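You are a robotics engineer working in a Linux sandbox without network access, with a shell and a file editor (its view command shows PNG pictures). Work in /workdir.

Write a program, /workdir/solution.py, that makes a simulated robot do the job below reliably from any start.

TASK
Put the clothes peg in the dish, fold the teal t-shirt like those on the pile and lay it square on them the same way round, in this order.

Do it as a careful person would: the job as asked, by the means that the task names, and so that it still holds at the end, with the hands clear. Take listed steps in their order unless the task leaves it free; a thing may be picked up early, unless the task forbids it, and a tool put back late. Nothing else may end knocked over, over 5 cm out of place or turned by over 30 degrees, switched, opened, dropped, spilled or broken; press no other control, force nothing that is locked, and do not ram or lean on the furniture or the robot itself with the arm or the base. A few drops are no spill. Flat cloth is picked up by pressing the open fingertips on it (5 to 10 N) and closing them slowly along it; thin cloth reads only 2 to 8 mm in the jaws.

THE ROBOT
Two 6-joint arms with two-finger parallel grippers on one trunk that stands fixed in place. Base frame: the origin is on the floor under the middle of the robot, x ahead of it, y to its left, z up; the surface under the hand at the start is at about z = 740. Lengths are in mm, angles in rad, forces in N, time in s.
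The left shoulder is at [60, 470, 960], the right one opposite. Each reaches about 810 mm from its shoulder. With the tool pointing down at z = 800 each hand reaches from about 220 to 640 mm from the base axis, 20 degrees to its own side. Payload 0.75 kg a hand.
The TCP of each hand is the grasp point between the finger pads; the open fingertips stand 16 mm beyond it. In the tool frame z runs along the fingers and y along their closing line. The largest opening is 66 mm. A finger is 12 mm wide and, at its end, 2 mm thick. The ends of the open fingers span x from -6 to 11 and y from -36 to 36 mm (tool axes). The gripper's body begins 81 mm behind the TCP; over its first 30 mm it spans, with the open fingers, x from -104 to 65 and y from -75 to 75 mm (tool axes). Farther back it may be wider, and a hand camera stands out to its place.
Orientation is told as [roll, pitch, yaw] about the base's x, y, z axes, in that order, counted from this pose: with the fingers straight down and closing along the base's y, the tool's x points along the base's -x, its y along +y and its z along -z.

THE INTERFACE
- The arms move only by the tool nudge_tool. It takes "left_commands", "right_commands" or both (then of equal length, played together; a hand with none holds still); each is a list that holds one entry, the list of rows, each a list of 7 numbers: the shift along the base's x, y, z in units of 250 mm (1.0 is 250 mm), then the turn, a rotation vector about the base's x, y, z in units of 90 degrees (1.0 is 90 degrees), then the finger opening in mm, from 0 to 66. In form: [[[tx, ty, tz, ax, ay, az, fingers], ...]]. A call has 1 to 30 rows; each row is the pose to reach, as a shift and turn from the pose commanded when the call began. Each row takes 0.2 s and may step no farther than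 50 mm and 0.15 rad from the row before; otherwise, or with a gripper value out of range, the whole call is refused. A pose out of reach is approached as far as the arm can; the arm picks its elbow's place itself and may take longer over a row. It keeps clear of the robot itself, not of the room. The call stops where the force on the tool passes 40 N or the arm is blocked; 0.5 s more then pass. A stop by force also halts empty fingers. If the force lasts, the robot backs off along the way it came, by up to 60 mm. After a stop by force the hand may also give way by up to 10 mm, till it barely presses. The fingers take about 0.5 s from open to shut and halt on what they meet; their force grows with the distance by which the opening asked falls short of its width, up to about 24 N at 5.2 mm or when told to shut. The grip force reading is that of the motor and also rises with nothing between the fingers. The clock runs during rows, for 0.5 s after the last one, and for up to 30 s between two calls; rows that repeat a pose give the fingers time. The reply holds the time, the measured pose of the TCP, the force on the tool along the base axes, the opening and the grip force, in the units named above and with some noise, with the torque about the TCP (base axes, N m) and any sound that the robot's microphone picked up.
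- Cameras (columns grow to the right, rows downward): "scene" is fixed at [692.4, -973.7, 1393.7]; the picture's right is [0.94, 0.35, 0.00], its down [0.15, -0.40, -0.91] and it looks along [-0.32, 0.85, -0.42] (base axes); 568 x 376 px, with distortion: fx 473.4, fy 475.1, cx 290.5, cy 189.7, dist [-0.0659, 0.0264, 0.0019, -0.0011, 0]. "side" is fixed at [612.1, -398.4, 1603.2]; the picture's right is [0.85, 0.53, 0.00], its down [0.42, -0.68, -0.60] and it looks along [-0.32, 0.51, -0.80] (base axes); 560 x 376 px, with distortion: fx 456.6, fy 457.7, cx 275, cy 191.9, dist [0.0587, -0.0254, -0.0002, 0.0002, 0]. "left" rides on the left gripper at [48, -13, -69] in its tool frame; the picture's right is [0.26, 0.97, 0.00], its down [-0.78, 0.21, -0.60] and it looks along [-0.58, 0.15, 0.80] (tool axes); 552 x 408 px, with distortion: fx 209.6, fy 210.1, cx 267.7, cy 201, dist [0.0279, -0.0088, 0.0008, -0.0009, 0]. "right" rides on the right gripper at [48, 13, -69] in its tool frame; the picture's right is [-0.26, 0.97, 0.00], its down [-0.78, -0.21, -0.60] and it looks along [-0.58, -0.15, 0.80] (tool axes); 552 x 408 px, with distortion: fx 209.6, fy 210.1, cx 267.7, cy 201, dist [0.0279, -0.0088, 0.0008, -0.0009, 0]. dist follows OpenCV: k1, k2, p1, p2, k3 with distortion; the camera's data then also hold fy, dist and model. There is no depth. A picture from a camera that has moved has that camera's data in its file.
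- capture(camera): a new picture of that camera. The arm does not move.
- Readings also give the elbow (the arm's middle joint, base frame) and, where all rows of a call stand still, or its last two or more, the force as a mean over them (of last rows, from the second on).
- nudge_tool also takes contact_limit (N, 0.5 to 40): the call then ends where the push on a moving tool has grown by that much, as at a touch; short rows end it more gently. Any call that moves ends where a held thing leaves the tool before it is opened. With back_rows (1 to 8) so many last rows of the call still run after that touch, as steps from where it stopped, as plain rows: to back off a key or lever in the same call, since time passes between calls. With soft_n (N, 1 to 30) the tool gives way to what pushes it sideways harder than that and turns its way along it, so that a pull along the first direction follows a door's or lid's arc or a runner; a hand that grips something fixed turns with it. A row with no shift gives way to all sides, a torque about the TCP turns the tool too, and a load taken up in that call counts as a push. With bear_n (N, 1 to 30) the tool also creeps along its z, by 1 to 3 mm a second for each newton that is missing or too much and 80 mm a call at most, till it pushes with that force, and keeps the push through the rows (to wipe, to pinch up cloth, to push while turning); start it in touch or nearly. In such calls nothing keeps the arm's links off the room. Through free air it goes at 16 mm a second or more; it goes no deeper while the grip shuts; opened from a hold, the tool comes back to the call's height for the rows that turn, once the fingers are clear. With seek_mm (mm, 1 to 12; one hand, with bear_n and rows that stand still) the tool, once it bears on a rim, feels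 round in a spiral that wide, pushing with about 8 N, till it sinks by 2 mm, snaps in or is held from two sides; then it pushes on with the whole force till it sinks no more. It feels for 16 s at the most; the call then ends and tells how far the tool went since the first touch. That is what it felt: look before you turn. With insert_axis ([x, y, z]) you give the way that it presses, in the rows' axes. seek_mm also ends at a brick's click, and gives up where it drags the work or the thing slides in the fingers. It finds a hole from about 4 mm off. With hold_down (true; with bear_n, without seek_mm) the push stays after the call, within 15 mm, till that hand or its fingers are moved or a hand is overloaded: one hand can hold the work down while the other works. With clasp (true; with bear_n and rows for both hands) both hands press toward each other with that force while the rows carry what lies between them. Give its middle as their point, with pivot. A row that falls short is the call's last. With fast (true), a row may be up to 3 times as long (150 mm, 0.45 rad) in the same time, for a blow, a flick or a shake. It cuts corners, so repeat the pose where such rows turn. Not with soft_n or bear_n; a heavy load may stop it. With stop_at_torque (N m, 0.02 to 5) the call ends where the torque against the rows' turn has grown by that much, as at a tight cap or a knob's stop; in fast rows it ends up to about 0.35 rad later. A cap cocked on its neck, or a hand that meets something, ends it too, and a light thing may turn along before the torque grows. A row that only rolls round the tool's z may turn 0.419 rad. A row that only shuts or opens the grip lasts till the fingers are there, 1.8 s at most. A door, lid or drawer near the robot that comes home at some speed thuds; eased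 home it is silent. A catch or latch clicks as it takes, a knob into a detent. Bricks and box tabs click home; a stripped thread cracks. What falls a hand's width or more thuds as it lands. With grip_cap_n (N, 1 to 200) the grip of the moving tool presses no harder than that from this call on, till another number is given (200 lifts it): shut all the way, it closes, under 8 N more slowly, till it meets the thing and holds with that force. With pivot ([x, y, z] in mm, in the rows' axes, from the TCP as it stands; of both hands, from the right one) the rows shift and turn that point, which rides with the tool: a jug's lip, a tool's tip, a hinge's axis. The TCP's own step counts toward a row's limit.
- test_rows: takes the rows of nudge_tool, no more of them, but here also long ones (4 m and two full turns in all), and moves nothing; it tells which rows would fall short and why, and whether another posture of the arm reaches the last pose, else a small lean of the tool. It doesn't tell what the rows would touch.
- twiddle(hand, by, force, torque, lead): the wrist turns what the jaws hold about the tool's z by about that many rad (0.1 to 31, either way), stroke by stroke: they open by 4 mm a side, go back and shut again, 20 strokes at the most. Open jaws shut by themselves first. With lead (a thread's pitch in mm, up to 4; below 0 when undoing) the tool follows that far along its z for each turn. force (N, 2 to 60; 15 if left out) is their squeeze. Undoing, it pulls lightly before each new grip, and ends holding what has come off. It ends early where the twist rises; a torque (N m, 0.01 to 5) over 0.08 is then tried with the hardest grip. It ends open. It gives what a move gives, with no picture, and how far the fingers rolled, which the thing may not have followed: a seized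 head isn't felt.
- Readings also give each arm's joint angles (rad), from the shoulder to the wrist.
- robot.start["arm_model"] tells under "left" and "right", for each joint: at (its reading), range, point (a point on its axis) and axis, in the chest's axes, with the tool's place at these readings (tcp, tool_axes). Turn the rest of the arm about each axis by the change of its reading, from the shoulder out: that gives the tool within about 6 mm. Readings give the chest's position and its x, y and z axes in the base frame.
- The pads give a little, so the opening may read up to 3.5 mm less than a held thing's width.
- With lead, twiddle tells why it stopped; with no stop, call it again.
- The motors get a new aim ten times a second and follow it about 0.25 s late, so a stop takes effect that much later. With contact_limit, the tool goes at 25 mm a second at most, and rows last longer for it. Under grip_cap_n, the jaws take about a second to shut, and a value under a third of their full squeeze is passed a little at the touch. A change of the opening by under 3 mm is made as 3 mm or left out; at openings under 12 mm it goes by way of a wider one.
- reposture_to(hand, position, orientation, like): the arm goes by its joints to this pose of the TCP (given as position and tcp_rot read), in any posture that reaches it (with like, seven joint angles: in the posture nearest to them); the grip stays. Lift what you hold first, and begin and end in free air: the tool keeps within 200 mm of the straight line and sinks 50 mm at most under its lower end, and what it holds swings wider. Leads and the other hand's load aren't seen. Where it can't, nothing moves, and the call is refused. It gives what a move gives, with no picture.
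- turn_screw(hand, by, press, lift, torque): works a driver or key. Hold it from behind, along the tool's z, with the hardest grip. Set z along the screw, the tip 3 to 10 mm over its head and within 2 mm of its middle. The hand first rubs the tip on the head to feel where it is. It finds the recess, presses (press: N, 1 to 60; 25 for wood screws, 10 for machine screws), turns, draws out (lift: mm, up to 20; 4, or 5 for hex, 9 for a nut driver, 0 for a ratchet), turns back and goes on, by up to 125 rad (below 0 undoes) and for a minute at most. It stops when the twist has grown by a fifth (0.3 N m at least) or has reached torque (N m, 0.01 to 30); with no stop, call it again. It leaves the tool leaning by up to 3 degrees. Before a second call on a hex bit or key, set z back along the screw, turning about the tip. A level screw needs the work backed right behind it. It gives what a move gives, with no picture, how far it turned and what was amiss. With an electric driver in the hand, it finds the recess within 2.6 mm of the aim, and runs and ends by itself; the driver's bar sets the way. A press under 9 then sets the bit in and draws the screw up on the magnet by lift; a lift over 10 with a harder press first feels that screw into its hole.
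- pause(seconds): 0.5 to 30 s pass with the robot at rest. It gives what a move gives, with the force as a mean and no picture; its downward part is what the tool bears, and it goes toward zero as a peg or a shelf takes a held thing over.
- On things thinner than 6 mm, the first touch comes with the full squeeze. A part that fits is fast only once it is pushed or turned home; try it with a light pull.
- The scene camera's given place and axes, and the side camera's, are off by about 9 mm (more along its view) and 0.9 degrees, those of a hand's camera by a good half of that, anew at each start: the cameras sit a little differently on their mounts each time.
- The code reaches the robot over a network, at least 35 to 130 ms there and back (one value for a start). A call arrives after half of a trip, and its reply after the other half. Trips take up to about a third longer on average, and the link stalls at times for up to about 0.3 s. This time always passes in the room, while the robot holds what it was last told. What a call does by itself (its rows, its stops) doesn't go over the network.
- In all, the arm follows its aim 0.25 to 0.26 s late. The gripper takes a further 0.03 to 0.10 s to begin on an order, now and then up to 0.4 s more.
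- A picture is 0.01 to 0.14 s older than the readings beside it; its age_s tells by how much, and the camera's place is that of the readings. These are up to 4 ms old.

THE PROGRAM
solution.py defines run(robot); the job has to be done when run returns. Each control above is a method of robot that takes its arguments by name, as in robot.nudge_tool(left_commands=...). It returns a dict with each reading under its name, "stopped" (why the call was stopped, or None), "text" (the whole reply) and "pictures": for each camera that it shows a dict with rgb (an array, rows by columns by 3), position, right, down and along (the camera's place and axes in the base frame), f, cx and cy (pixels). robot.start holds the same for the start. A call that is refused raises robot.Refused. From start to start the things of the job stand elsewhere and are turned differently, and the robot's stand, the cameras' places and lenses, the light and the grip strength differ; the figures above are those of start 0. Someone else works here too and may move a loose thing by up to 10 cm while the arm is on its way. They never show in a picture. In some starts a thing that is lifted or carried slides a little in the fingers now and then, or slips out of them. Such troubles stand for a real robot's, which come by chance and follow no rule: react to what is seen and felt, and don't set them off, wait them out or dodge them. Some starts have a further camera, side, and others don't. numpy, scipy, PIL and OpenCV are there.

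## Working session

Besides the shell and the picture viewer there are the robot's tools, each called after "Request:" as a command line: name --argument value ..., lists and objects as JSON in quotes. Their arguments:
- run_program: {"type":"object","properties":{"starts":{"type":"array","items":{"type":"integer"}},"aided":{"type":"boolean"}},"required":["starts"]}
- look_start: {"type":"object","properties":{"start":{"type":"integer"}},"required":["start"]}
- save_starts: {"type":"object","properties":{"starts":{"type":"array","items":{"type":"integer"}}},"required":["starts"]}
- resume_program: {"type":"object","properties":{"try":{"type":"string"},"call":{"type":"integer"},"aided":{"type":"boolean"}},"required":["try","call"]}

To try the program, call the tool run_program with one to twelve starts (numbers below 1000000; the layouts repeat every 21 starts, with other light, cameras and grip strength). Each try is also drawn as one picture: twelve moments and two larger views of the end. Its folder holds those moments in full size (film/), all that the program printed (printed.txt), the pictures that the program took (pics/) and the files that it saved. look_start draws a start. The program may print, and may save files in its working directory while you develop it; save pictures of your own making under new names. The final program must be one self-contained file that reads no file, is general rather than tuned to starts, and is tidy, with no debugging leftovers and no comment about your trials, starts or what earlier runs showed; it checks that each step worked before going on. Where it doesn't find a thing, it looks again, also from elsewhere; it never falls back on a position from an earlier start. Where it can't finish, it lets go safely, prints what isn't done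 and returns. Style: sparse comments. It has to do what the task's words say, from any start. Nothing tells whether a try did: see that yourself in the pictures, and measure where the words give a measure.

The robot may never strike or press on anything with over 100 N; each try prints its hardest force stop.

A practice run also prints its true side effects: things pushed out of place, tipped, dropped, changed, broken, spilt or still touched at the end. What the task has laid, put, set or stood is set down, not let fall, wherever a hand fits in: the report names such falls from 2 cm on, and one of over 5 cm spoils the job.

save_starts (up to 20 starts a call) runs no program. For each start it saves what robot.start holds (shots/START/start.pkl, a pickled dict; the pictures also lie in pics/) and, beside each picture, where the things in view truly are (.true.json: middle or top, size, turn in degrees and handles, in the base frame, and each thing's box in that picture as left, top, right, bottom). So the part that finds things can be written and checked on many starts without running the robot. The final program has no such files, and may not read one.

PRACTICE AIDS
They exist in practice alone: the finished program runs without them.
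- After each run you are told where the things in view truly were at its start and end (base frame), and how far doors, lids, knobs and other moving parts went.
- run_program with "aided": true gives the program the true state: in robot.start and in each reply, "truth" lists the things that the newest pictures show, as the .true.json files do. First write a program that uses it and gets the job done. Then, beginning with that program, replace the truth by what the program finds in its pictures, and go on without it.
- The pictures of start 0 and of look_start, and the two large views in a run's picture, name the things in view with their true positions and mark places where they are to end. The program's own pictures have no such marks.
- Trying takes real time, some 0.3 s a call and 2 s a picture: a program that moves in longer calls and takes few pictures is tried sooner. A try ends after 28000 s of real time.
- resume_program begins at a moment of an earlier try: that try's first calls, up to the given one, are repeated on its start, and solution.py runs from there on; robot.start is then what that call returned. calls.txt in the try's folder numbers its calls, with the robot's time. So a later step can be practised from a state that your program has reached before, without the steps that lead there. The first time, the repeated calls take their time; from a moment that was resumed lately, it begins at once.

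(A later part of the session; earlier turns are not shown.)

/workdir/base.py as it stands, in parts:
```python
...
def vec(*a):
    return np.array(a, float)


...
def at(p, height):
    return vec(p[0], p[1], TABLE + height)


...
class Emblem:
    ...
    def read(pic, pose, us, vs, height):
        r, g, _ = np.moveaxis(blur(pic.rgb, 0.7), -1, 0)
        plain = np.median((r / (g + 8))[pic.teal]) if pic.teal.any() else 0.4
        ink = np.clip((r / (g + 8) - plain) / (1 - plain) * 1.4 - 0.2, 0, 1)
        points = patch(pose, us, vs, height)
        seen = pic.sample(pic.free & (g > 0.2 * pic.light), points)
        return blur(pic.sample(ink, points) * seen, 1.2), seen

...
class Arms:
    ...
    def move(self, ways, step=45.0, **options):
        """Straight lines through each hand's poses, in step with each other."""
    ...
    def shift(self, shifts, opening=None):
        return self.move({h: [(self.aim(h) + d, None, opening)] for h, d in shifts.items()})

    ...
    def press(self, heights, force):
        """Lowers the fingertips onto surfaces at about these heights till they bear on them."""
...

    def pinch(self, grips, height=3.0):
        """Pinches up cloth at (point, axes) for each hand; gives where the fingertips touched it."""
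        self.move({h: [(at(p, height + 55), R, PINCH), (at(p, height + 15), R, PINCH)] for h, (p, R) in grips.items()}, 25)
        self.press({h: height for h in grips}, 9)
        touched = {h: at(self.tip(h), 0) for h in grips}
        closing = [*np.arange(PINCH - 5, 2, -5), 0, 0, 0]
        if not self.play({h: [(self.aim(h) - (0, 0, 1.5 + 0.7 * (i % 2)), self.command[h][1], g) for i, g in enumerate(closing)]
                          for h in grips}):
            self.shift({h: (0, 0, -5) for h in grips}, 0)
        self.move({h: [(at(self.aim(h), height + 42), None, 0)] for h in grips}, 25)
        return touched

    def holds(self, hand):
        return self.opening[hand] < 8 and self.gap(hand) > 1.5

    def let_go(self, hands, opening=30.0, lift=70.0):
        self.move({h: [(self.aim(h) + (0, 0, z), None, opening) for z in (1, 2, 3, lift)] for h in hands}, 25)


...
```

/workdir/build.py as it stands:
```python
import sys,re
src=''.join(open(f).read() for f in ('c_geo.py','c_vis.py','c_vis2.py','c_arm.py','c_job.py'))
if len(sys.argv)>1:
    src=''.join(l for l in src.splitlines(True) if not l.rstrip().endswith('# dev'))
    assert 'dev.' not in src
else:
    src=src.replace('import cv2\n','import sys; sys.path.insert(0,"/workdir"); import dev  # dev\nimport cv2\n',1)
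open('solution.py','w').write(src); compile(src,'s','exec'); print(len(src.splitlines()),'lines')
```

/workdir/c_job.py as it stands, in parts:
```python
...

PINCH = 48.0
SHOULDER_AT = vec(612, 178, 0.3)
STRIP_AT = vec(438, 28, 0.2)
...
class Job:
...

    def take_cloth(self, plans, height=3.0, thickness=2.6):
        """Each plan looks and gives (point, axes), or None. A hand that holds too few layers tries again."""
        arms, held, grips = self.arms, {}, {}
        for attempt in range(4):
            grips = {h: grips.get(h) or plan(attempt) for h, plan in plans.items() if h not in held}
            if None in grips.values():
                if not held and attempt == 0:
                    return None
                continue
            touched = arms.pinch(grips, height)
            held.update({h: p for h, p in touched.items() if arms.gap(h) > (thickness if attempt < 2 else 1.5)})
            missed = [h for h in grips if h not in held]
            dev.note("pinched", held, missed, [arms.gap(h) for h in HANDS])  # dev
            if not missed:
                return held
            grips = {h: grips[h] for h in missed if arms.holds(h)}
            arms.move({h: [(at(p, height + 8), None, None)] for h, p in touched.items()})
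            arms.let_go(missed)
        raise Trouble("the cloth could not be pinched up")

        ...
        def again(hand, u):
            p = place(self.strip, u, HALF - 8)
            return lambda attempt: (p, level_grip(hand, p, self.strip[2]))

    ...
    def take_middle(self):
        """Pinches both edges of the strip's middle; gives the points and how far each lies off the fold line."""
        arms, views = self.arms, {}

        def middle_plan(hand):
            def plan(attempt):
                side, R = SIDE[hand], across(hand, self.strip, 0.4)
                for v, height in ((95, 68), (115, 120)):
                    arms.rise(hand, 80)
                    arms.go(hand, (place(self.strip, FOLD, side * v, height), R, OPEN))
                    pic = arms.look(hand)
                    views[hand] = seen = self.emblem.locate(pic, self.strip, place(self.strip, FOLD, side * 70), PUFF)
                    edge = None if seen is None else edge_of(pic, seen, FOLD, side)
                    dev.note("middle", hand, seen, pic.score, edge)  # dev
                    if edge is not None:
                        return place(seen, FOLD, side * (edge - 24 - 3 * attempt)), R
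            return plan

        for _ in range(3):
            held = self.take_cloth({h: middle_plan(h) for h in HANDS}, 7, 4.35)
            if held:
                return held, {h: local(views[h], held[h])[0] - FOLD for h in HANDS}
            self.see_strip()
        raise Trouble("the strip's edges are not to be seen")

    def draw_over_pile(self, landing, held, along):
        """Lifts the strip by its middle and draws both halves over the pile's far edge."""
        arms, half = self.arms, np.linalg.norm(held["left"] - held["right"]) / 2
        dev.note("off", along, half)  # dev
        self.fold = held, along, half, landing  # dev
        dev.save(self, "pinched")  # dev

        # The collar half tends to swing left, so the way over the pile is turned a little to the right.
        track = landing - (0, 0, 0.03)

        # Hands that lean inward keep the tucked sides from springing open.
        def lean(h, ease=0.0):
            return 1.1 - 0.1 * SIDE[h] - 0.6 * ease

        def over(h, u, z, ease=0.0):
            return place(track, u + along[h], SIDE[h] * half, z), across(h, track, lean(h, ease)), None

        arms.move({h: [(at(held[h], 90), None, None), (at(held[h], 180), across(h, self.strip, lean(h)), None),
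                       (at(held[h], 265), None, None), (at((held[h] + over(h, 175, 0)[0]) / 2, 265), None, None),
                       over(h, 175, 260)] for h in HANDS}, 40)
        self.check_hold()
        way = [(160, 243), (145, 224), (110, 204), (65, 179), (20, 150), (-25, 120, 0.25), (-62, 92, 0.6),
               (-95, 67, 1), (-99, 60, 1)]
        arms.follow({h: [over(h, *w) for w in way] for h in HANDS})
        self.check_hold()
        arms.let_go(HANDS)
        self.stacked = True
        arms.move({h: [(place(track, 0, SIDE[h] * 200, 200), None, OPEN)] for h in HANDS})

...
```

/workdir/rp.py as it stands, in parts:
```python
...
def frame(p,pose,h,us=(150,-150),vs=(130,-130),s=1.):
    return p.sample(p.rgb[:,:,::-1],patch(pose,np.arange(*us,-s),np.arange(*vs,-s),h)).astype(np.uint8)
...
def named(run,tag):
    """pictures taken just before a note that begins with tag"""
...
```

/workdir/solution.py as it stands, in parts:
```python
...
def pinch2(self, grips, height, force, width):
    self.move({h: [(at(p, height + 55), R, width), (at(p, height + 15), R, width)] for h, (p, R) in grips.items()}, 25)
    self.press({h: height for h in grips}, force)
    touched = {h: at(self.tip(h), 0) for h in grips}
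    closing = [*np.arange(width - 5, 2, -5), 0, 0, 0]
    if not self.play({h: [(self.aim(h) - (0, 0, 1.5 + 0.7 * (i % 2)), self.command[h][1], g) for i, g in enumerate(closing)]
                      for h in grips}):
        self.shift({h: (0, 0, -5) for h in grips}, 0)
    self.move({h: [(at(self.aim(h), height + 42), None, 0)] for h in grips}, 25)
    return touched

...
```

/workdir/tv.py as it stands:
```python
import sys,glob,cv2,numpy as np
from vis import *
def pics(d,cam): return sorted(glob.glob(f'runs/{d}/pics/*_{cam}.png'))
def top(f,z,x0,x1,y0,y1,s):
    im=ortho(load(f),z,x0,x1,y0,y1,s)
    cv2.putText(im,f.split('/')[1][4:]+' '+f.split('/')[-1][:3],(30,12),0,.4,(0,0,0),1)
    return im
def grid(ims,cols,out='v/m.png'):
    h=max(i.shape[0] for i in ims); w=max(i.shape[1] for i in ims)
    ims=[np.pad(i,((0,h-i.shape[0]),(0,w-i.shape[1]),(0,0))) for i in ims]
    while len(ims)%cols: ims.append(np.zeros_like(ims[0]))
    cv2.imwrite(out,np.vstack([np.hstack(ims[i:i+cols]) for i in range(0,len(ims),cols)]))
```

Request:
run_program --starts '[130,138,29,30,24,34]' --aided true

```text
start 130: the program ran to its end; ended at 289 s after 187 calls; force stops 0; side effects: none; picture: runs/025_start130/film.png
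truly, at the start (base frame, mm): clothes peg middle [334.0, -112.0, 748.0], turned 7.0 degrees; class dish top [545.0, 460.0, 745.0], turned -90.0 degrees; teal t-shirt middle [468.0, 90.0, 742.0], its own corners (two of the hem, then the upper outer ends) [[237.0, 257.0, 742.0], [237.0, -76.0, 742.0], [583.0, -162.0, 743.0], [583.0, 342.0, 743.0]], the middle of its top edge [671.0, 90.0, 742.0], 100% lying open; folded teal t-shirt middle [363.0, 433.0, 771.0], turned -85.0 degrees; folded teal t-shirt middle [364.0, 439.0, 750.0], turned -88.0 degrees; dish middle [545.0, 460.0, 755.0], turned -90.0 degrees; napkin middle [440.0, -330.0, 755.0], its own corners [[436.0, -238.0, 741.0], [396.0, -324.0, 741.0], [435.0, -487.0, 741.0], [569.0, -301.0, 741.0]], 31% lying open; flavour card middle [255.0, -410.0, 773.0], turned -90.0 degrees
truly, at the end (base frame, mm): clothes peg middle [359.0, -146.0, 748.0], turned 18.0 degrees; class dish top [545.0, 460.0, 745.0], turned -90.0 degrees; teal t-shirt middle [423.0, 20.0, 748.0], its own corners (two of the hem, then the upper outer ends) [[216.0, 9.0, 742.0], [241.0, -44.0, 742.0], [498.0, 105.0, 741.0], [536.0, -11.0, 745.0]], the middle of its top edge [593.0, 75.0, 742.0], 44% lying open; flavour card middle [255.0, -410.0, 773.0], turned -90.0 degrees; napkin middle [440.0, -330.0, 755.0], its own corners [[436.0, -238.0, 741.0], [396.0, -324.0, 741.0], [435.0, -487.0, 741.0], [569.0, -301.0, 741.0]], 31% lying open; iced petit four middle [277.0, -530.0, 764.0], turned -96.0 degrees; iced petit four middle [277.0, -607.0, 763.0], turned -92.0 degrees; sample plate middle [277.0, -645.0, 743.0], turned -90.0 degrees; iced petit four middle [277.0, -684.0, 763.0], turned -86.0 degrees

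start 138: the program ran to its end; ended at 269 s after 176 calls; force stops 0; side effects: none; picture: runs/025_start138/film.png
truly, at the start (base frame, mm): clothes peg middle [272.0, -132.0, 748.0], turned -128.0 degrees; class dish top [495.0, 460.0, 745.0], turned -90.0 degrees; teal t-shirt middle [418.0, 90.0, 742.0], its own corners (two of the hem, then the upper outer ends) [[187.0, 256.0, 742.0], [187.0, -77.0, 742.0], [533.0, -163.0, 743.0], [533.0, 342.0, 743.0]], the middle of its top edge [621.0, 90.0, 742.0], 100% lying open; dish middle [495.0, 460.0, 755.0], turned -90.0 degrees; folded teal t-shirt middle [309.0, 424.0, 771.0], turned -89.0 degrees; folded teal t-shirt middle [307.0, 428.0, 750.0], turned -91.0 degrees; napkin middle [390.0, -330.0, 755.0], its own corners [[386.0, -238.0, 741.0], [346.0, -324.0, 741.0], [384.0, -487.0, 741.0], [519.0, -301.0, 741.0]], 31% lying open
truly, at the end (base frame, mm): clothes peg middle [291.0, -160.0, 748.0], turned -166.0 degrees; class dish top [495.0, 460.0, 745.0], turned -90.0 degrees; teal t-shirt middle [437.0, 13.0, 748.0], its own corners (two of the hem, then the upper outer ends) [[222.0, 31.0, 742.0], [277.0, -34.0, 742.0], [514.0, 110.0, 741.0], [548.0, -28.0, 745.0]], the middle of its top edge [612.0, 49.0, 742.0], 43% lying open; napkin middle [390.0, -330.0, 755.0], its own corners [[386.0, -238.0, 741.0], [346.0, -324.0, 741.0], [384.0, -487.0, 741.0], [519.0, -301.0, 741.0]], 31% lying open; flavour card middle [205.0, -410.0, 773.0], turned -90.0 degrees; iced petit four middle [227.0, -530.0, 764.0], turned -96.0 degrees; iced petit four middle [227.0, -607.0, 763.0], turned -92.0 degrees; sample plate middle [227.0, -645.0, 743.0], turned -90.0 degrees; iced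 petit four middle [227.0, -684.0, 763.0], turned -86.0 degrees

start 29: the program ran to its end; ended at 310 s after 186 calls; force stops 0; side effects: none; picture: runs/025_start29/film.png
truly, at the start (base frame, mm): clothes peg middle [282.0, -152.0, 748.0], turned 2.0 degrees; class dish top [545.0, 460.0, 745.0], turned -90.0 degrees; teal t-shirt middle [468.0, 90.0, 742.0], its own corners (two of the hem, then the upper outer ends) [[237.0, 256.0, 742.0], [237.0, -77.0, 742.0], [583.0, -163.0, 743.0], [583.0, 342.0, 743.0]], the middle of its top edge [671.0, 90.0, 742.0], 100% lying open; folded teal t-shirt middle [357.0, 453.0, 771.0], turned -93.0 degrees; folded teal t-shirt middle [355.0, 453.0, 750.0], turned -96.0 degrees; dish middle [545.0, 460.0, 755.0], turned -90.0 degrees
truly, at the end (base frame, mm): clothes peg middle [283.0, -156.0, 748.0], turned -3.0 degrees; class dish top [545.0, 460.0, 745.0], turned -90.0 degrees; teal t-shirt middle [440.0, 24.0, 749.0], its own corners (two of the hem, then the upper outer ends) [[249.0, 32.0, 742.0], [290.0, -36.0, 741.0], [518.0, 107.0, 741.0], [548.0, -2.0, 749.0]], the middle of its top edge [610.0, 75.0, 742.0], 45% lying open; flavour card middle [255.0, -410.0, 773.0], turned -90.0 degrees; napkin middle [440.0, -330.0, 755.0], its own corners [[436.0, -238.0, 741.0], [396.0, -324.0, 741.0], [434.0, -487.0, 741.0], [569.0, -301.0, 741.0]], 31% lying open; iced petit four middle [277.0, -530.0, 764.0], turned -96.0 degrees; iced petit four middle [277.0, -607.0, 763.0], turned -92.0 degrees; sample plate middle [277.0, -645.0, 743.0], turned -90.0 degrees; iced petit four middle [277.0, -684.0, 763.0], turned -86.0 degrees

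start 30: the program ran to its end; ended at 320 s after 177 calls; force stops 0; side effects: none; picture: runs/025_start30/film.png
truly, at the start (base frame, mm): clothes peg middle [328.0, -193.0, 748.0], turned 7.0 degrees; class dish top [545.0, 460.0, 745.0], turned -90.0 degrees; teal t-shirt middle [468.0, 90.0, 742.0], its own corners (two of the hem, then the upper outer ends) [[237.0, 256.0, 742.0], [237.0, -77.0, 742.0], [583.0, -163.0, 743.0], [583.0, 342.0, 743.0]], the middle of its top edge [671.0, 90.0, 742.0], 100% lying open; folded teal t-shirt middle [350.0, 447.0, 771.0], turned -88.0 degrees; folded teal t-shirt middle [348.0, 450.0, 750.0], turned -91.0 degrees; dish middle [545.0, 460.0, 755.0], turned -90.0 degrees; napkin middle [440.0, -330.0, 755.0], its own corners [[436.0, -238.0, 741.0], [396.0, -324.0, 741.0], [434.0, -487.0, 741.0], [569.0, -301.0, 741.0]], 31% lying open; flavour card middle [255.0, -410.0, 773.0], turned -90.0 degrees
truly, at the end (base frame, mm): clothes peg middle [328.0, -193.0, 748.0], turned 7.0 degrees; class dish top [545.0, 460.0, 745.0], turned -90.0 degrees; teal t-shirt middle [445.0, 36.0, 748.0], its own corners (two of the hem, then the upper outer ends) [[243.0, 0.0, 742.0], [271.0, -44.0, 742.0], [512.0, 120.0, 741.0], [562.0, -1.0, 752.0]], the middle of its top edge [617.0, 88.0, 742.0], 42% lying open; flavour card middle [255.0, -410.0, 773.0], turned -90.0 degrees; napkin middle [440.0, -330.0, 755.0], its own corners [[436.0, -238.0, 741.0], [396.0, -324.0, 741.0], [434.0, -487.0, 741.0], [569.0, -301.0, 741.0]], 31% lying open; iced petit four middle [277.0, -530.0, 764.0], turned -96.0 degrees; iced petit four middle [277.0, -607.0, 763.0], turned -92.0 degrees; sample plate middle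 [277.0, -645.0, 743.0], turned -90.0 degrees; iced petit four middle [277.0, -684.0, 763.0], turned -86.0 degrees

start 24: the program ran to its end; ended at 363 s after 187 calls; force stops 0; side effects: none; picture: runs/025_start24/film.png
truly, at the start (base frame, mm): clothes peg middle [244.0, -123.0, 748.0], turned 8.0 degrees; class dish top [495.0, 510.0, 745.0], turned -90.0 degrees; teal t-shirt middle [418.0, 140.0, 742.0], its own corners (two of the hem, then the upper outer ends) [[187.0, 307.0, 742.0], [187.0, -26.0, 742.0], [533.0, -112.0, 743.0], [533.0, 392.0, 743.0]], the middle of its top edge [621.0, 140.0, 742.0], 100% lying open; dish middle [495.0, 510.0, 755.0], turned -90.0 degrees; folded teal t-shirt middle [309.0, 528.0, 771.0], turned -93.0 degrees; folded teal t-shirt middle [307.0, 528.0, 750.0], turned -96.0 degrees; napkin middle [390.0, -280.0, 755.0], its own corners [[386.0, -188.0, 741.0], [346.0, -274.0, 741.0], [385.0, -437.0, 741.0], [519.0, -251.0, 741.0]], 31% lying open; flavour card middle [205.0, -360.0, 773.0], turned -90.0 degrees
truly, at the end (base frame, mm): clothes peg middle [244.0, -129.0, 748.0], turned 1.0 degrees; class dish top [495.0, 510.0, 745.0], turned -90.0 degrees; teal t-shirt middle [431.0, 19.0, 749.0], its own corners (two of the hem, then the upper outer ends) [[229.0, 32.0, 742.0], [275.0, -52.0, 742.0], [529.0, 75.0, 741.0], [539.0, -14.0, 745.0]], the middle of its top edge [599.0, 68.0, 742.0], 46% lying open; napkin middle [390.0, -280.0, 755.0], its own corners [[386.0, -188.0, 741.0], [346.0, -274.0, 741.0], [385.0, -437.0, 741.0], [519.0, -251.0, 741.0]], 31% lying open; flavour card middle [205.0, -360.0, 773.0], turned -90.0 degrees; iced petit four middle [227.0, -480.0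, 764.0], turned -96.0 degrees; iced petit four middle [227.0, -557.0, 763.0], turned -92.0 degrees; sample plate middle [227.0, -595.0, 743.0], turned -90.0 degrees; iced petit four middle [227.0, -634.0, 763.0], turned -86.0 degrees; leaflet middle [669.0, -560.0, 873.0], turned -90.0 degrees

start 34: the program ran to its end; ended at 327 s after 188 calls; force stops 0; side effects: none; picture: runs/025_start34/film.png
truly, at the start (base frame, mm): clothes peg middle [287.0, -173.0, 748.0], turned -17.0 degrees; class dish top [495.0, 460.0, 745.0], turned -90.0 degrees; teal t-shirt middle [418.0, 90.0, 742.0], its own corners (two of the hem, then the upper outer ends) [[187.0, 257.0, 742.0], [187.0, -76.0, 742.0], [533.0, -162.0, 743.0], [533.0, 342.0, 743.0]], the middle of its top edge [621.0, 90.0, 742.0], 100% lying open; folded teal t-shirt middle [310.0, 419.0, 771.0], turned -93.0 degrees; folded teal t-shirt middle [308.0, 419.0, 750.0], turned -96.0 degrees; dish middle [495.0, 460.0, 755.0], turned -90.0 degrees; napkin middle [390.0, -330.0, 755.0], its own corners [[386.0, -238.0, 741.0], [346.0, -324.0, 741.0], [385.0, -487.0, 741.0], [519.0, -301.0, 741.0]], 31% lying open
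truly, at the end (base frame, mm): clothes peg middle [287.0, -173.0, 748.0], turned -17.0 degrees; class dish top [495.0, 460.0, 745.0], turned -90.0 degrees; teal t-shirt middle [426.0, 18.0, 748.0], its own corners (two of the hem, then the upper outer ends) [[238.0, 18.0, 742.0], [248.0, -56.0, 742.0], [518.0, 81.0, 743.0], [536.0, -18.0, 745.0]], the middle of its top edge [601.0, 61.0, 742.0], 47% lying open; napkin middle [390.0, -330.0, 755.0], its own corners [[386.0, -238.0, 741.0], [346.0, -324.0, 741.0], [385.0, -487.0, 741.0], [519.0, -301.0, 741.0]], 31% lying open; flavour card middle [205.0, -410.0, 773.0], turned -90.0 degrees; iced petit four middle [227.0, -530.0, 764.0], turned -96.0 degrees; iced petit four middle [227.0, -607.0, 763.0], turned -92.0 degrees; sample plate middle [227.0, -645.0, 743.0], turned -90.0 degrees; iced petit four middle [227.0, -684.0, 763.0], turned -86.0 degrees
```

```bash
cd /workdir; cat > st7.py <<'E'
import glob,sys,numpy as np
R=[]
for f in sorted(glob.glob(f'runs/{sys.argv[1]}_*/notes.txt')):
    n={'left':0,'right':0}; o=[]
    for l in open(f):
        w=l.split()
        if w and w[0]=='RES': R.append((w[1]=='left',n[w[1]],*map(float,w[2:]))); n[w[1]]+=1; o.append(w[-1])
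    print(f[9:18],' '.join(o))
R=np.array(R,float)
for k,name in enumerate(('left','order','u','inset','force','width')):
    print(name,[(int(v),int((R[:,k]==v).sum()),round(float(R[R[:,k]==v,-1].mean()),1),int((R[R[:,k]==v,-1]<4.35).sum())) for v in np.unique(R[:,k])])
E
python3 st7.py 025; python3 - <<'E'
import sys; sys.path.insert(0,'/workdir')
from rp import *
ims=[frame(named(r,'strip')[-1],vec(438,28,.2),4,(250,-250),(150,-150),1.7) for r in sorted(x[5:] for x in glob.glob('runs/025_*'))]
grid(ims,6,'v/a.png')
E
```

```text
start130/ 7.0 5.9 7.4 6.7 4.7 4.0 5.2 6.5 7.0 6.8 7.9 5.0 8.6 6.3 6.5 6.8
start138/ 4.8 3.1 5.5 6.5 4.8 5.3 5.0 6.7 4.6 4.3 5.0 8.6 6.5 7.7 3.4 6.7
start24/n 4.2 3.8 6.4 6.4 4.5 3.8 4.5 6.1 3.5 7.4 6.7 6.7 3.5 5.4 4.8 7.7
start29/n 5.2 4.5 7.3 6.6 3.5 4.9 4.9 7.0 4.2 5.6 4.9 5.2 6.3 7.0 3.1 5.9
start30/n 7.0 6.6 6.2 6.2 6.6 7.0 6.2 8.2 5.5 6.2 7.4 7.4 5.5 4.7 4.7 4.3
start34/n 4.1 4.4 3.2 7.8 3.9 5.1 4.1 4.1 4.8 7.4 6.2 6.7 5.1 6.7 3.0 5.1
left [(0, 48, 6.0, 7), (1, 48, 5.3, 12)]
order [(0, 12, 5.0, 4), (1, 12, 6.4, 1), (2, 12, 4.8, 4), (3, 12, 5.7, 2), (4, 12, 5.6, 3), (5, 12, 6.5, 0), (6, 12, 6.1, 1), (7, 12, 5.2, 4)]
u [(75, 24, 5.0, 8), (110, 12, 5.6, 3), (140, 24, 6.2, 2), (175, 12, 5.7, 2), (208, 24, 5.8, 4)]
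inset [(15, 48, 5.2, 15), (24, 48, 6.1, 4)]
force [(9, 48, 5.5, 11), (15, 48, 5.9, 8)]
width [(48, 48, 5.3, 14), (60, 48, 6.0, 5)]
```

View /workdir/v/a.png

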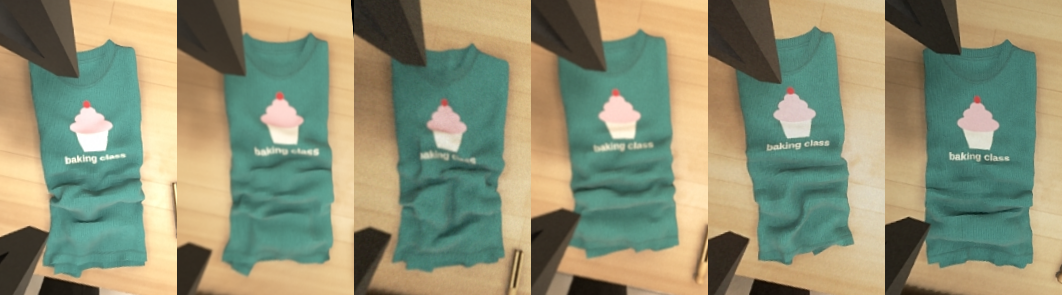

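```bash
cd /workdir; cat >> st7.py <<'E'
for c in np.unique(R[:,3:6],axis=0): print(c, sorted(R[(R[:,3:6]==c).all(1),-1].tolist()))
E
python3 st7.py 025 | tail -8
```

```text
[15.  9. 48.] [3.1, 3.5, 3.5, 4.0, 4.1, 4.1, 4.3, 4.7, 4.7, 4.8, 4.9, 7.4]
[15.  9. 60.] [3.1, 3.5, 4.1, 4.4, 5.0, 5.4, 5.9, 6.2, 6.7, 6.7, 7.4, 8.2]
[15. 15. 48.] [3.2, 3.8, 4.2, 4.3, 4.5, 4.6, 5.2, 5.6, 6.2, 6.2, 6.5, 7.8]
[15. 15. 60.] [3.0, 4.8, 5.1, 5.3, 5.5, 6.2, 6.3, 6.4, 6.4, 6.8, 7.0, 7.0]
[24.  9. 48.] [3.4, 4.7, 4.8, 4.9, 5.1, 5.2, 5.5, 6.3, 6.7, 6.7, 7.7, 8.6]
[24.  9. 60.] [4.5, 4.8, 4.9, 5.5, 6.1, 6.5, 6.5, 6.6, 6.8, 7.0, 7.0, 7.4]
[24. 15. 48.] [3.8, 4.2, 4.5, 5.0, 5.0, 5.2, 6.2, 6.7, 7.4, 7.4, 7.9, 8.6]
[24. 15. 60.] [3.9, 5.1, 5.9, 6.5, 6.6, 6.6, 6.7, 6.7, 7.0, 7.0, 7.3, 7.7]
```

```bash
cd /workdir; python3 - <<'E'
def sub(s,o,n):
    assert s.count(o)==1,(s.count(o),o)
    return s.replace(o,n)
a=open('c_arm.py').read()
a=sub(a,'def pinch(self, grips, height=3.0):','def pinch(self, grips, height, width):')
a=sub(a,'(at(p, height + 55), R, PINCH), (at(p, height + 15), R, PINCH)','(at(p, height + 55), R, width), (at(p, height + 15), R, width)')
a=sub(a,'np.arange(PINCH - 5, 2, -5)','np.arange(width - 5, 2, -5)')
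a=sub(a,'''    def holds(self, hand):''','''    def smooth(self, hands, height, width):
        """Presses a pinch of cloth back down and spreads it out again."""
        self.press({h: height for h in hands}, 6)
        self.move({h: [(None, None, g) for g in np.linspace(12, width, 8)] for h in hands})
        self.shift({h: (0, 0, 70) for h in hands})

    def holds(self, hand):''')
open('c_arm.py','w').write(a)
s=open('c_job.py').read()
s=sub(s,'PINCH = 48.0\n','')
s=sub(s,'def take_cloth(self, plans, height=3.0, thickness=2.6):','def take_cloth(self, plans, height=3.0, thickness=2.6, width=48.0):')
s=sub(s,'arms.pinch(grips, height)','arms.pinch(grips, height, width)')
s=sub(s,'''(at(p, height + 8), None, None)] for h, p in touched.items()})
            arms.let_go(missed)''','''(at(p, height + 13), None, None)] for h, p in touched.items()}, 20)
            arms.smooth(missed, height, width)''')
s=sub(s,'7, 4.35)','7, 4.25, 60)')
s=sub(s,'(edge - 24 - 3 * attempt)','(edge - 26 - 3 * attempt)')
s=sub(s,'''        way = [(160, 243), (145, 224), (110, 204), (65, 179), (20, 150), (-25, 120, 0.25), (-62, 92, 0.6),
               (-95, 67, 1), (-99, 60, 1)]''','''        way = [(160, 240), (145, 221), (110, 202), (65, 177), (20, 148), (-23, 118, 0.25), (-59, 91, 0.6),
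               (-90, 66, 1), (-93, 60, 1)]''')
s=s.replace('at(held[h], 265)','at(held[h], 260)').replace('/ 2, 265)','/ 2, 260)').replace('over(h, 175, 260)','over(h, 175, 255)')
open('c_job.py','w').write(s)
E
python3 build.py; cp solution.py base.py; grep -n PINCH solution.py
```

```text
1231 lines
```

Request:
run_program --starts '[127,142,130,138,143,145,110,52]' --aided true

```text
start 127: the program ran to its end; ended at 203 s after 116 calls; force stops 0; side effects: none; picture: runs/026_start127/film.png
truly, at the start (base frame, mm): clothes peg middle [304.0, -147.0, 748.0], turned 124.0 degrees; class dish top [495.0, 460.0, 745.0], turned -90.0 degrees; teal t-shirt middle [418.0, 90.0, 742.0], its own corners (two of the hem, then the upper outer ends) [[187.0, 256.0, 742.0], [187.0, -77.0, 742.0], [533.0, -163.0, 743.0], [533.0, 342.0, 743.0]], the middle of its top edge [621.0, 90.0, 742.0], 100% lying open; folded teal t-shirt middle [309.0, 442.0, 771.0], turned -86.0 degrees; folded teal t-shirt middle [310.0, 447.0, 750.0], turned -89.0 degrees; napkin middle [390.0, -330.0, 755.0], its own corners [[386.0, -238.0, 741.0], [346.0, -324.0, 741.0], [384.0, -487.0, 741.0], [519.0, -301.0, 741.0]], 31% lying open; dish middle [495.0, 460.0, 755.0], turned -90.0 degrees
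truly, at the end (base frame, mm): clothes peg middle [486.0, 462.0, 753.0], turned 92.0 degrees; class dish top [493.0, 461.0, 745.0], turned -88.0 degrees; teal t-shirt middle [320.0, 455.0, 797.0], its own corners (two of the hem, then the upper outer ends) [[417.0, 477.0, 787.0], [392.0, 421.0, 786.0], [371.0, 444.0, 792.0], [375.0, 411.0, 807.0]], the middle of its top edge [435.0, 479.0, 783.0], 28% lying open; napkin middle [390.0, -330.0, 755.0], its own corners [[386.0, -238.0, 741.0], [346.0, -324.0, 741.0], [384.0, -487.0, 741.0], [519.0, -301.0, 741.0]], 31% lying open; flavour card middle [205.0, -410.0, 773.0], turned -90.0 degrees; iced petit four middle [227.0, -530.0, 764.0], turned -96.0 degrees; folded teal t-shirt middle [335.0, 445.0, 771.0], turned -92.0 degrees; folded teal t-shirt middle [333.0, 438.0, 750.0], turned -92.0 degrees; iced petit four middle [227.0, -607.0, 763.0], turned -92.0 degrees; dish middle [493.0, 461.0, 755.0], turned -88.0 degrees; sample plate middle [227.0, -645.0, 743.0], turned -90.0 degrees; door lever middle [-11.0, 672.0, 1021.0], turned to -0.0 degrees (shut 0.0, open 40.0); iced petit four middle [227.0, -684.0, 763.0], turned -86.0 degrees
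truly, parts that move: door lever turns from 0 (shut) to 40 (open) degrees: -0 at the start, -0 to -0 on the way, -0 at the end

start 142: the program ran to its end; ended at 209 s after 116 calls; force stops 0; side effects: none; picture: runs/026_start142/film.png
truly, at the start (base frame, mm): clothes peg middle [314.0, -108.0, 748.0], turned 164.0 degrees; class dish top [545.0, 460.0, 745.0], turned -90.0 degrees; teal t-shirt middle [468.0, 90.0, 742.0], its own corners (two of the hem, then the upper outer ends) [[237.0, 257.0, 742.0], [237.0, -76.0, 742.0], [583.0, -162.0, 743.0], [583.0, 342.0, 743.0]], the middle of its top edge [671.0, 90.0, 742.0], 100% lying open; folded teal t-shirt middle [351.0, 454.0, 771.0], turned -91.0 degrees; folded teal t-shirt middle [349.0, 456.0, 750.0], turned -93.0 degrees; dish middle [545.0, 460.0, 755.0], turned -90.0 degrees; napkin middle [440.0, -330.0, 755.0], its own corners [[436.0, -238.0, 741.0], [396.0, -324.0, 741.0], [435.0, -487.0, 741.0], [569.0, -301.0, 741.0]], 31% lying open; door lever middle [39.0, 672.0, 1021.0], turned to -0.0 degrees (shut 0.0, open 40.0)
truly, at the end (base frame, mm): clothes peg middle [542.0, 465.0, 753.0], turned 92.0 degrees; class dish top [545.0, 460.0, 745.0], turned -89.0 degrees; teal t-shirt middle [324.0, 469.0, 795.0], its own corners (two of the hem, then the upper outer ends) [[413.0, 510.0, 786.0], [398.0, 449.0, 786.0], [377.0, 478.0, 790.0], [379.0, 422.0, 804.0]], the middle of its top edge [445.0, 482.0, 783.0], 28% lying open; flavour card middle [255.0, -410.0, 773.0], turned -90.0 degrees; napkin middle [440.0, -330.0, 755.0], its own corners [[436.0, -238.0, 741.0], [396.0, -324.0, 741.0], [435.0, -487.0, 741.0], [569.0, -301.0, 741.0]], 31% lying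 open; iced petit four middle [277.0, -530.0, 764.0], turned -96.0 degrees; folded teal t-shirt middle [338.0, 457.0, 771.0], turned -89.0 degrees; folded teal t-shirt middle [340.0, 453.0, 750.0], turned -89.0 degrees; iced petit four middle [277.0, -607.0, 763.0], turned -92.0 degrees; dish middle [545.0, 460.0, 755.0], turned -89.0 degrees; door lever middle [39.0, 672.0, 1021.0], turned to -0.0 degrees (shut 0.0, open 40.0); sample plate middle [277.0, -645.0, 743.0], turned -90.0 degrees; iced petit four middle [277.0, -684.0, 763.0], turned -86.0 degrees
truly, parts that move: door lever turns from 0 (shut) to 40 (open) degrees: -0 at the start, -0 to -0 on the way, -0 at the end

start 130: the program ran to its end; ended at 218 s after 130 calls; force stops 0; side effects: none; picture: runs/026_start130/film.png
truly, at the start (base frame, mm): clothes peg middle [334.0, -112.0, 748.0], turned 7.0 degrees; class dish top [545.0, 460.0, 745.0], turned -90.0 degrees; teal t-shirt middle [468.0, 90.0, 742.0], its own corners (two of the hem, then the upper outer ends) [[237.0, 257.0, 742.0], [237.0, -76.0, 742.0], [583.0, -162.0, 743.0], [583.0, 342.0, 743.0]], the middle of its top edge [671.0, 90.0, 742.0], 100% lying open; folded teal t-shirt middle [363.0, 433.0, 771.0], turned -85.0 degrees; folded teal t-shirt middle [364.0, 439.0, 750.0], turned -88.0 degrees; dish middle [545.0, 460.0, 755.0], turned -90.0 degrees; napkin middle [440.0, -330.0, 755.0], its own corners [[436.0, -238.0, 741.0], [396.0, -324.0, 741.0], [435.0, -487.0, 741.0], [569.0, -301.0, 741.0]], 31% lying open; flavour card middle [255.0, -410.0, 773.0], turned -90.0 degrees
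truly, at the end (base frame, mm): clothes peg middle [546.0, 456.0, 753.0], turned -91.0 degrees; class dish top [545.0, 460.0, 745.0], turned -90.0 degrees; teal t-shirt middle [358.0, 439.0, 796.0], its own corners (two of the hem, then the upper outer ends) [[450.0, 458.0, 783.0], [447.0, 394.0, 786.0], [405.0, 434.0, 791.0], [410.0, 396.0, 800.0]], the middle of its top edge [473.0, 440.0, 783.0], 28% lying open; flavour card middle [255.0, -410.0, 773.0], turned -90.0 degrees; napkin middle [440.0, -330.0, 755.0], its own corners [[436.0, -238.0, 741.0], [396.0, -324.0, 741.0], [435.0, -487.0, 741.0], [569.0, -301.0, 741.0]], 31% lying open; iced petit four middle [277.0, -530.0, 764.0], turned -96.0 degrees; folded teal t-shirt middle [370.0, 433.0, 771.0], turned -93.0 degrees; folded teal t-shirt middle [368.0, 427.0, 750.0], turned -93.0 degrees; iced petit four middle [277.0, -607.0, 763.0], turned -92.0 degrees; dish middle [545.0, 460.0, 755.0], turned -90.0 degrees; sample plate middle [277.0, -645.0, 743.0], turned -90.0 degrees; door lever middle [39.0, 672.0, 1021.0], turned to -0.0 degrees (shut 0.0, open 40.0); iced petit four middle [277.0, -684.0, 763.0], turned -86.0 degrees
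truly, parts that move: door lever turns from 0 (shut) to 40 (open) degrees: -0 at the start, -0 to -0 on the way, -0 at the end

start 138: the program ran to its end; ended at 233 s after 150 calls; force stops 2, the hardest at 56 N; side effects: none; picture: runs/026_start138/film.png
truly, at the start (base frame, mm): clothes peg middle [272.0, -132.0, 748.0], turned -128.0 degrees; class dish top [495.0, 460.0, 745.0], turned -90.0 degrees; teal t-shirt middle [418.0, 90.0, 742.0], its own corners (two of the hem, then the upper outer ends) [[187.0, 256.0, 742.0], [187.0, -77.0, 742.0], [533.0, -163.0, 743.0], [533.0, 342.0, 743.0]], the middle of its top edge [621.0, 90.0, 742.0], 100% lying open; dish middle [495.0, 460.0, 755.0], turned -90.0 degrees; folded teal t-shirt middle [309.0, 424.0, 771.0], turned -89.0 degrees; folded teal t-shirt middle [307.0, 428.0, 750.0], turned -91.0 degrees; napkin middle [390.0, -330.0, 755.0], its own corners [[386.0, -238.0, 741.0], [346.0, -324.0, 741.0], [384.0, -487.0, 741.0], [519.0, -301.0, 741.0]], 31% lying open
truly, at the end (base frame, mm): clothes peg middle [491.0, 483.0, 765.0], turned -89.0 degrees; class dish top [487.0, 460.0, 745.0], turned -90.0 degrees; teal t-shirt middle [323.0, 433.0, 796.0], its own corners (two of the hem, then the upper outer ends) [[434.0, 462.0, 787.0], [425.0, 396.0, 786.0], [375.0, 425.0, 789.0], [361.0, 383.0, 801.0]], the middle of its top edge [432.0, 441.0, 785.0], 26% lying open; napkin middle [390.0, -330.0, 755.0], its own corners [[386.0, -238.0, 741.0], [346.0, -324.0, 741.0], [384.0, -487.0, 741.0], [519.0, -301.0, 741.0]], 31% lying open; flavour card middle [205.0, -410.0, 773.0], turned -90.0 degrees; iced petit four middle [227.0, -530.0, 764.0], turned -96.0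 degrees; folded teal t-shirt middle [331.0, 437.0, 771.0], turned -88.0 degrees; folded teal t-shirt middle [344.0, 433.0, 750.0], turned -89.0 degrees; dish middle [487.0, 460.0, 755.0], turned -90.0 degrees; iced petit four middle [227.0, -607.0, 763.0], turned -92.0 degrees; sample plate middle [227.0, -645.0, 743.0], turned -90.0 degrees; iced petit four middle [227.0, -684.0, 763.0], turned -86.0 degrees; door lever middle [-11.0, 672.0, 1021.0], turned to -0.0 degrees (shut 0.0, open 40.0)
truly, parts that move: door lever turns from 0 (shut) to 40 (open) degrees: -0 at the start, -0 to -0 on the way, -0 at the end

start 143: the program ran to its end; ended at 234 s after 135 calls; force stops 0; side effects: none; picture: runs/026_start143/film.png
truly, at the start (base frame, mm): clothes peg middle [385.0, -154.0, 748.0], turned -93.0 degrees; class dish top [545.0, 460.0, 745.0], turned -90.0 degrees; teal t-shirt middle [468.0, 90.0, 742.0], its own corners (two of the hem, then the upper outer ends) [[237.0, 256.0, 742.0], [237.0, -77.0, 742.0], [583.0, -163.0, 743.0], [583.0, 342.0, 743.0]], the middle of its top edge [671.0, 90.0, 742.0], 100% lying open; folded teal t-shirt middle [351.0, 416.0, 771.0], turned -89.0 degrees; folded teal t-shirt middle [349.0, 420.0, 750.0], turned -92.0 degrees; dish middle [545.0, 460.0, 755.0], turned -90.0 degrees
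truly, at the end (base frame, mm): clothes peg middle [546.0, 453.0, 753.0], turned -90.0 degrees; class dish top [548.0, 460.0, 745.0], turned -90.0 degrees; teal t-shirt middle [321.0, 408.0, 794.0], its own corners (two of the hem, then the upper outer ends) [[392.0, 439.0, 792.0], [403.0, 353.0, 786.0], [375.0, 410.0, 786.0], [396.0, 385.0, 791.0]], the middle of its top edge [442.0, 428.0, 783.0], 30% lying open; flavour card middle [255.0, -410.0, 773.0], turned -90.0 degrees; napkin middle [440.0, -330.0, 755.0], its own corners [[436.0, -238.0, 741.0], [396.0, -324.0, 741.0], [434.0, -487.0, 741.0], [569.0, -301.0, 741.0]], 31% lying open; iced petit four middle [277.0, -530.0, 764.0], turned -96.0 degrees; folded teal t-shirt middle [337.0, 414.0, 771.0], turned -82.0 degrees; folded teal t-shirt middle [340.0, 412.0, 750.0], turned -84.0 degrees; iced petit four middle [277.0, -607.0, 763.0], turned -92.0 degrees; dish middle [548.0, 460.0, 755.0], turned -90.0 degrees; sample plate middle [277.0, -645.0, 743.0], turned -90.0 degrees; door lever middle [39.0, 672.0, 1021.0], turned to -0.0 degrees (shut 0.0, open 40.0); iced petit four middle [277.0, -684.0, 763.0], turned -86.0 degrees
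truly, parts that move: door lever turns from 0 (shut) to 40 (open) degrees: -0 at the start, -0 to -0 on the way, -0 at the end

start 145: the program ran to its end; ended at 229 s after 135 calls; force stops 0; side effects: none; picture: runs/026_start145/film.png
truly, at the start (base frame, mm): clothes peg middle [297.0, -236.0, 748.0], turned -107.0 degrees; class dish top [545.0, 460.0, 745.0], turned -90.0 degrees; teal t-shirt middle [468.0, 90.0, 742.0], its own corners (two of the hem, then the upper outer ends) [[237.0, 257.0, 742.0], [237.0, -76.0, 742.0], [583.0, -162.0, 743.0], [583.0, 342.0, 743.0]], the middle of its top edge [671.0, 90.0, 742.0], 100% lying open; folded teal t-shirt middle [361.0, 459.0, 771.0], turned -90.0 degrees; dish middle [545.0, 460.0, 755.0], turned -90.0 degrees; folded teal t-shirt middle [360.0, 462.0, 750.0], turned -92.0 degrees; napkin middle [440.0, -330.0, 755.0], its own corners [[436.0, -238.0, 741.0], [396.0, -324.0, 741.0], [435.0, -487.0, 741.0], [569.0, -301.0, 741.0]], 31% lying open; flavour card middle [255.0, -410.0, 773.0], turned -90.0 degrees
truly, at the end (base frame, mm): clothes peg middle [539.0, 456.0, 753.0], turned -88.0 degrees; class dish top [544.0, 461.0, 745.0], turned -88.0 degrees; teal t-shirt middle [344.0, 468.0, 795.0], its own corners (two of the hem, then the upper outer ends) [[430.0, 516.0, 787.0], [434.0, 427.0, 786.0], [398.0, 487.0, 787.0], [420.0, 444.0, 794.0]], the middle of its top edge [461.0, 476.0, 783.0], 29% lying open; flavour card middle [255.0, -410.0, 773.0], turned -90.0 degrees; napkin middle [440.0, -330.0, 755.0], its own corners [[436.0, -238.0, 741.0], [396.0, -324.0, 741.0], [435.0, -487.0, 741.0], [569.0, -301.0, 741.0]], 31% lying open; iced petit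 four middle [277.0, -530.0, 764.0], turned -96.0 degrees; folded teal t-shirt middle [350.0, 461.0, 771.0], turned -86.0 degrees; folded teal t-shirt middle [354.0, 459.0, 750.0], turned -86.0 degrees; iced petit four middle [277.0, -607.0, 763.0], turned -92.0 degrees; dish middle [544.0, 461.0, 755.0], turned -88.0 degrees; sample plate middle [277.0, -645.0, 743.0], turned -90.0 degrees; door lever middle [39.0, 672.0, 1021.0], turned to -0.0 degrees (shut 0.0, open 40.0); iced petit four middle [277.0, -684.0, 763.0], turned -86.0 degrees
truly, parts that move: door lever turns from 0 (shut) to 40 (open) degrees: -0 at the start, -0 to -0 on the way, -0 at the end

start 110: the program ran to its end; ended at 30 s after 21 calls; force stops 0; side effects: none; picture: runs/026_start110/film.png
truly, at the start (base frame, mm): clothes peg middle [334.0, -154.0, 748.0], turned 2.0 degrees; class dish top [545.0, 460.0, 745.0], turned -90.0 degrees; teal t-shirt middle [468.0, 90.0, 742.0], its own corners (two of the hem, then the upper outer ends) [[237.0, 257.0, 742.0], [237.0, -76.0, 742.0], [583.0, -162.0, 743.0], [583.0, 342.0, 743.0]], the middle of its top edge [671.0, 90.0, 742.0], 100% lying open; folded teal t-shirt middle [357.0, 435.0, 771.0], turned -91.0 degrees; folded teal t-shirt middle [355.0, 437.0, 750.0], turned -94.0 degrees; dish middle [545.0, 460.0, 755.0], turned -90.0 degrees
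truly, at the end (base frame, mm): clothes peg middle [323.0, -147.0, 748.0], turned -67.0 degrees; class dish top [545.0, 460.0, 745.0], turned -90.0 degrees; teal t-shirt middle [468.0, 90.0, 742.0], its own corners (two of the hem, then the upper outer ends) [[237.0, 257.0, 742.0], [237.0, -76.0, 742.0], [583.0, -162.0, 743.0], [583.0, 342.0, 743.0]], the middle of its top edge [671.0, 90.0, 742.0], 100% lying open; folded teal t-shirt middle [357.0, 435.0, 771.0], turned -91.0 degrees; flavour card middle [255.0, -410.0, 773.0], turned -90.0 degrees; napkin middle [440.0, -330.0, 755.0], its own corners [[436.0, -238.0, 741.0], [396.0, -324.0, 741.0], [435.0, -487.0, 741.0], [569.0, -301.0, 741.0]], 31% lying open; folded teal t-shirt middle [355.0, 437.0, 750.0], turned -94.0 degrees; iced petit four middle [277.0, -530.0, 764.0], turned -96.0 degrees; dish middle [545.0, 460.0, 755.0], turned -90.0 degrees; iced petit four middle [277.0, -607.0, 763.0], turned -92.0 degrees; sample plate middle [277.0, -645.0, 743.0], turned -90.0 degrees; iced petit four middle [277.0, -684.0, 763.0], turned -86.0 degrees
Not done: putting the peg in the dish, folding the shirt, laying it on the pile (the left hand cannot reach [341, -172]).

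start 52: the program ran to its end; ended at 260 s after 153 calls; force stops 0; side effects: none; picture: runs/026_start52/film.png
truly, at the start (base frame, mm): clothes peg middle [293.0, -223.0, 748.0], turned -11.0 degrees; class dish top [545.0, 460.0, 745.0], turned -90.0 degrees; teal t-shirt middle [468.0, 90.0, 742.0], its own corners (two of the hem, then the upper outer ends) [[237.0, 256.0, 742.0], [237.0, -77.0, 742.0], [583.0, -163.0, 743.0], [583.0, 342.0, 743.0]], the middle of its top edge [671.0, 90.0, 742.0], 100% lying open; folded teal t-shirt middle [348.0, 486.0, 771.0], turned -89.0 degrees; napkin middle [440.0, -330.0, 755.0], its own corners [[436.0, -238.0, 741.0], [396.0, -324.0, 741.0], [434.0, -487.0, 741.0], [569.0, -301.0, 741.0]], 31% lying open; folded teal t-shirt middle [346.0, 490.0, 750.0], turned -91.0 degrees; dish middle [545.0, 460.0, 755.0], turned -90.0 degrees; flavour card middle [255.0, -410.0, 773.0], turned -90.0 degrees
truly, at the end (base frame, mm): clothes peg middle [537.0, 463.0, 753.0], turned -89.0 degrees; class dish top [539.0, 460.0, 745.0], turned -88.0 degrees; teal t-shirt middle [335.0, 495.0, 798.0], its own corners (two of the hem, then the upper outer ends) [[423.0, 513.0, 787.0], [413.0, 444.0, 786.0], [383.0, 539.0, 796.0], [405.0, 484.0, 810.0]], the middle of its top edge [450.0, 491.0, 783.0], 27% lying open; flavour card middle [255.0, -410.0, 773.0], turned -90.0 degrees; napkin middle [440.0, -330.0, 755.0], its own corners [[436.0, -238.0, 741.0], [396.0, -324.0, 741.0], [434.0, -487.0, 741.0], [569.0, -301.0, 741.0]], 31% lying open; iced petit four middle [277.0, -530.0, 764.0], turned -96.0 degrees; folded teal t-shirt middle [352.0, 487.0, 771.0], turned -94.0 degrees; folded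 teal t-shirt middle [351.0, 479.0, 750.0], turned -94.0 degrees; iced petit four middle [277.0, -607.0, 763.0], turned -92.0 degrees; door lever middle [39.0, 672.0, 1021.0], turned to -0.0 degrees (shut 0.0, open 40.0); dish middle [539.0, 460.0, 755.0], turned -88.0 degrees; sample plate middle [277.0, -645.0, 743.0], turned -90.0 degrees; iced petit four middle [277.0, -684.0, 763.0], turned -86.0 degrees
truly, parts that move: door lever turns from 0 (shut) to 40 (open) degrees: -0 at the start, -0 to -0 on the way, -0 at the end
```

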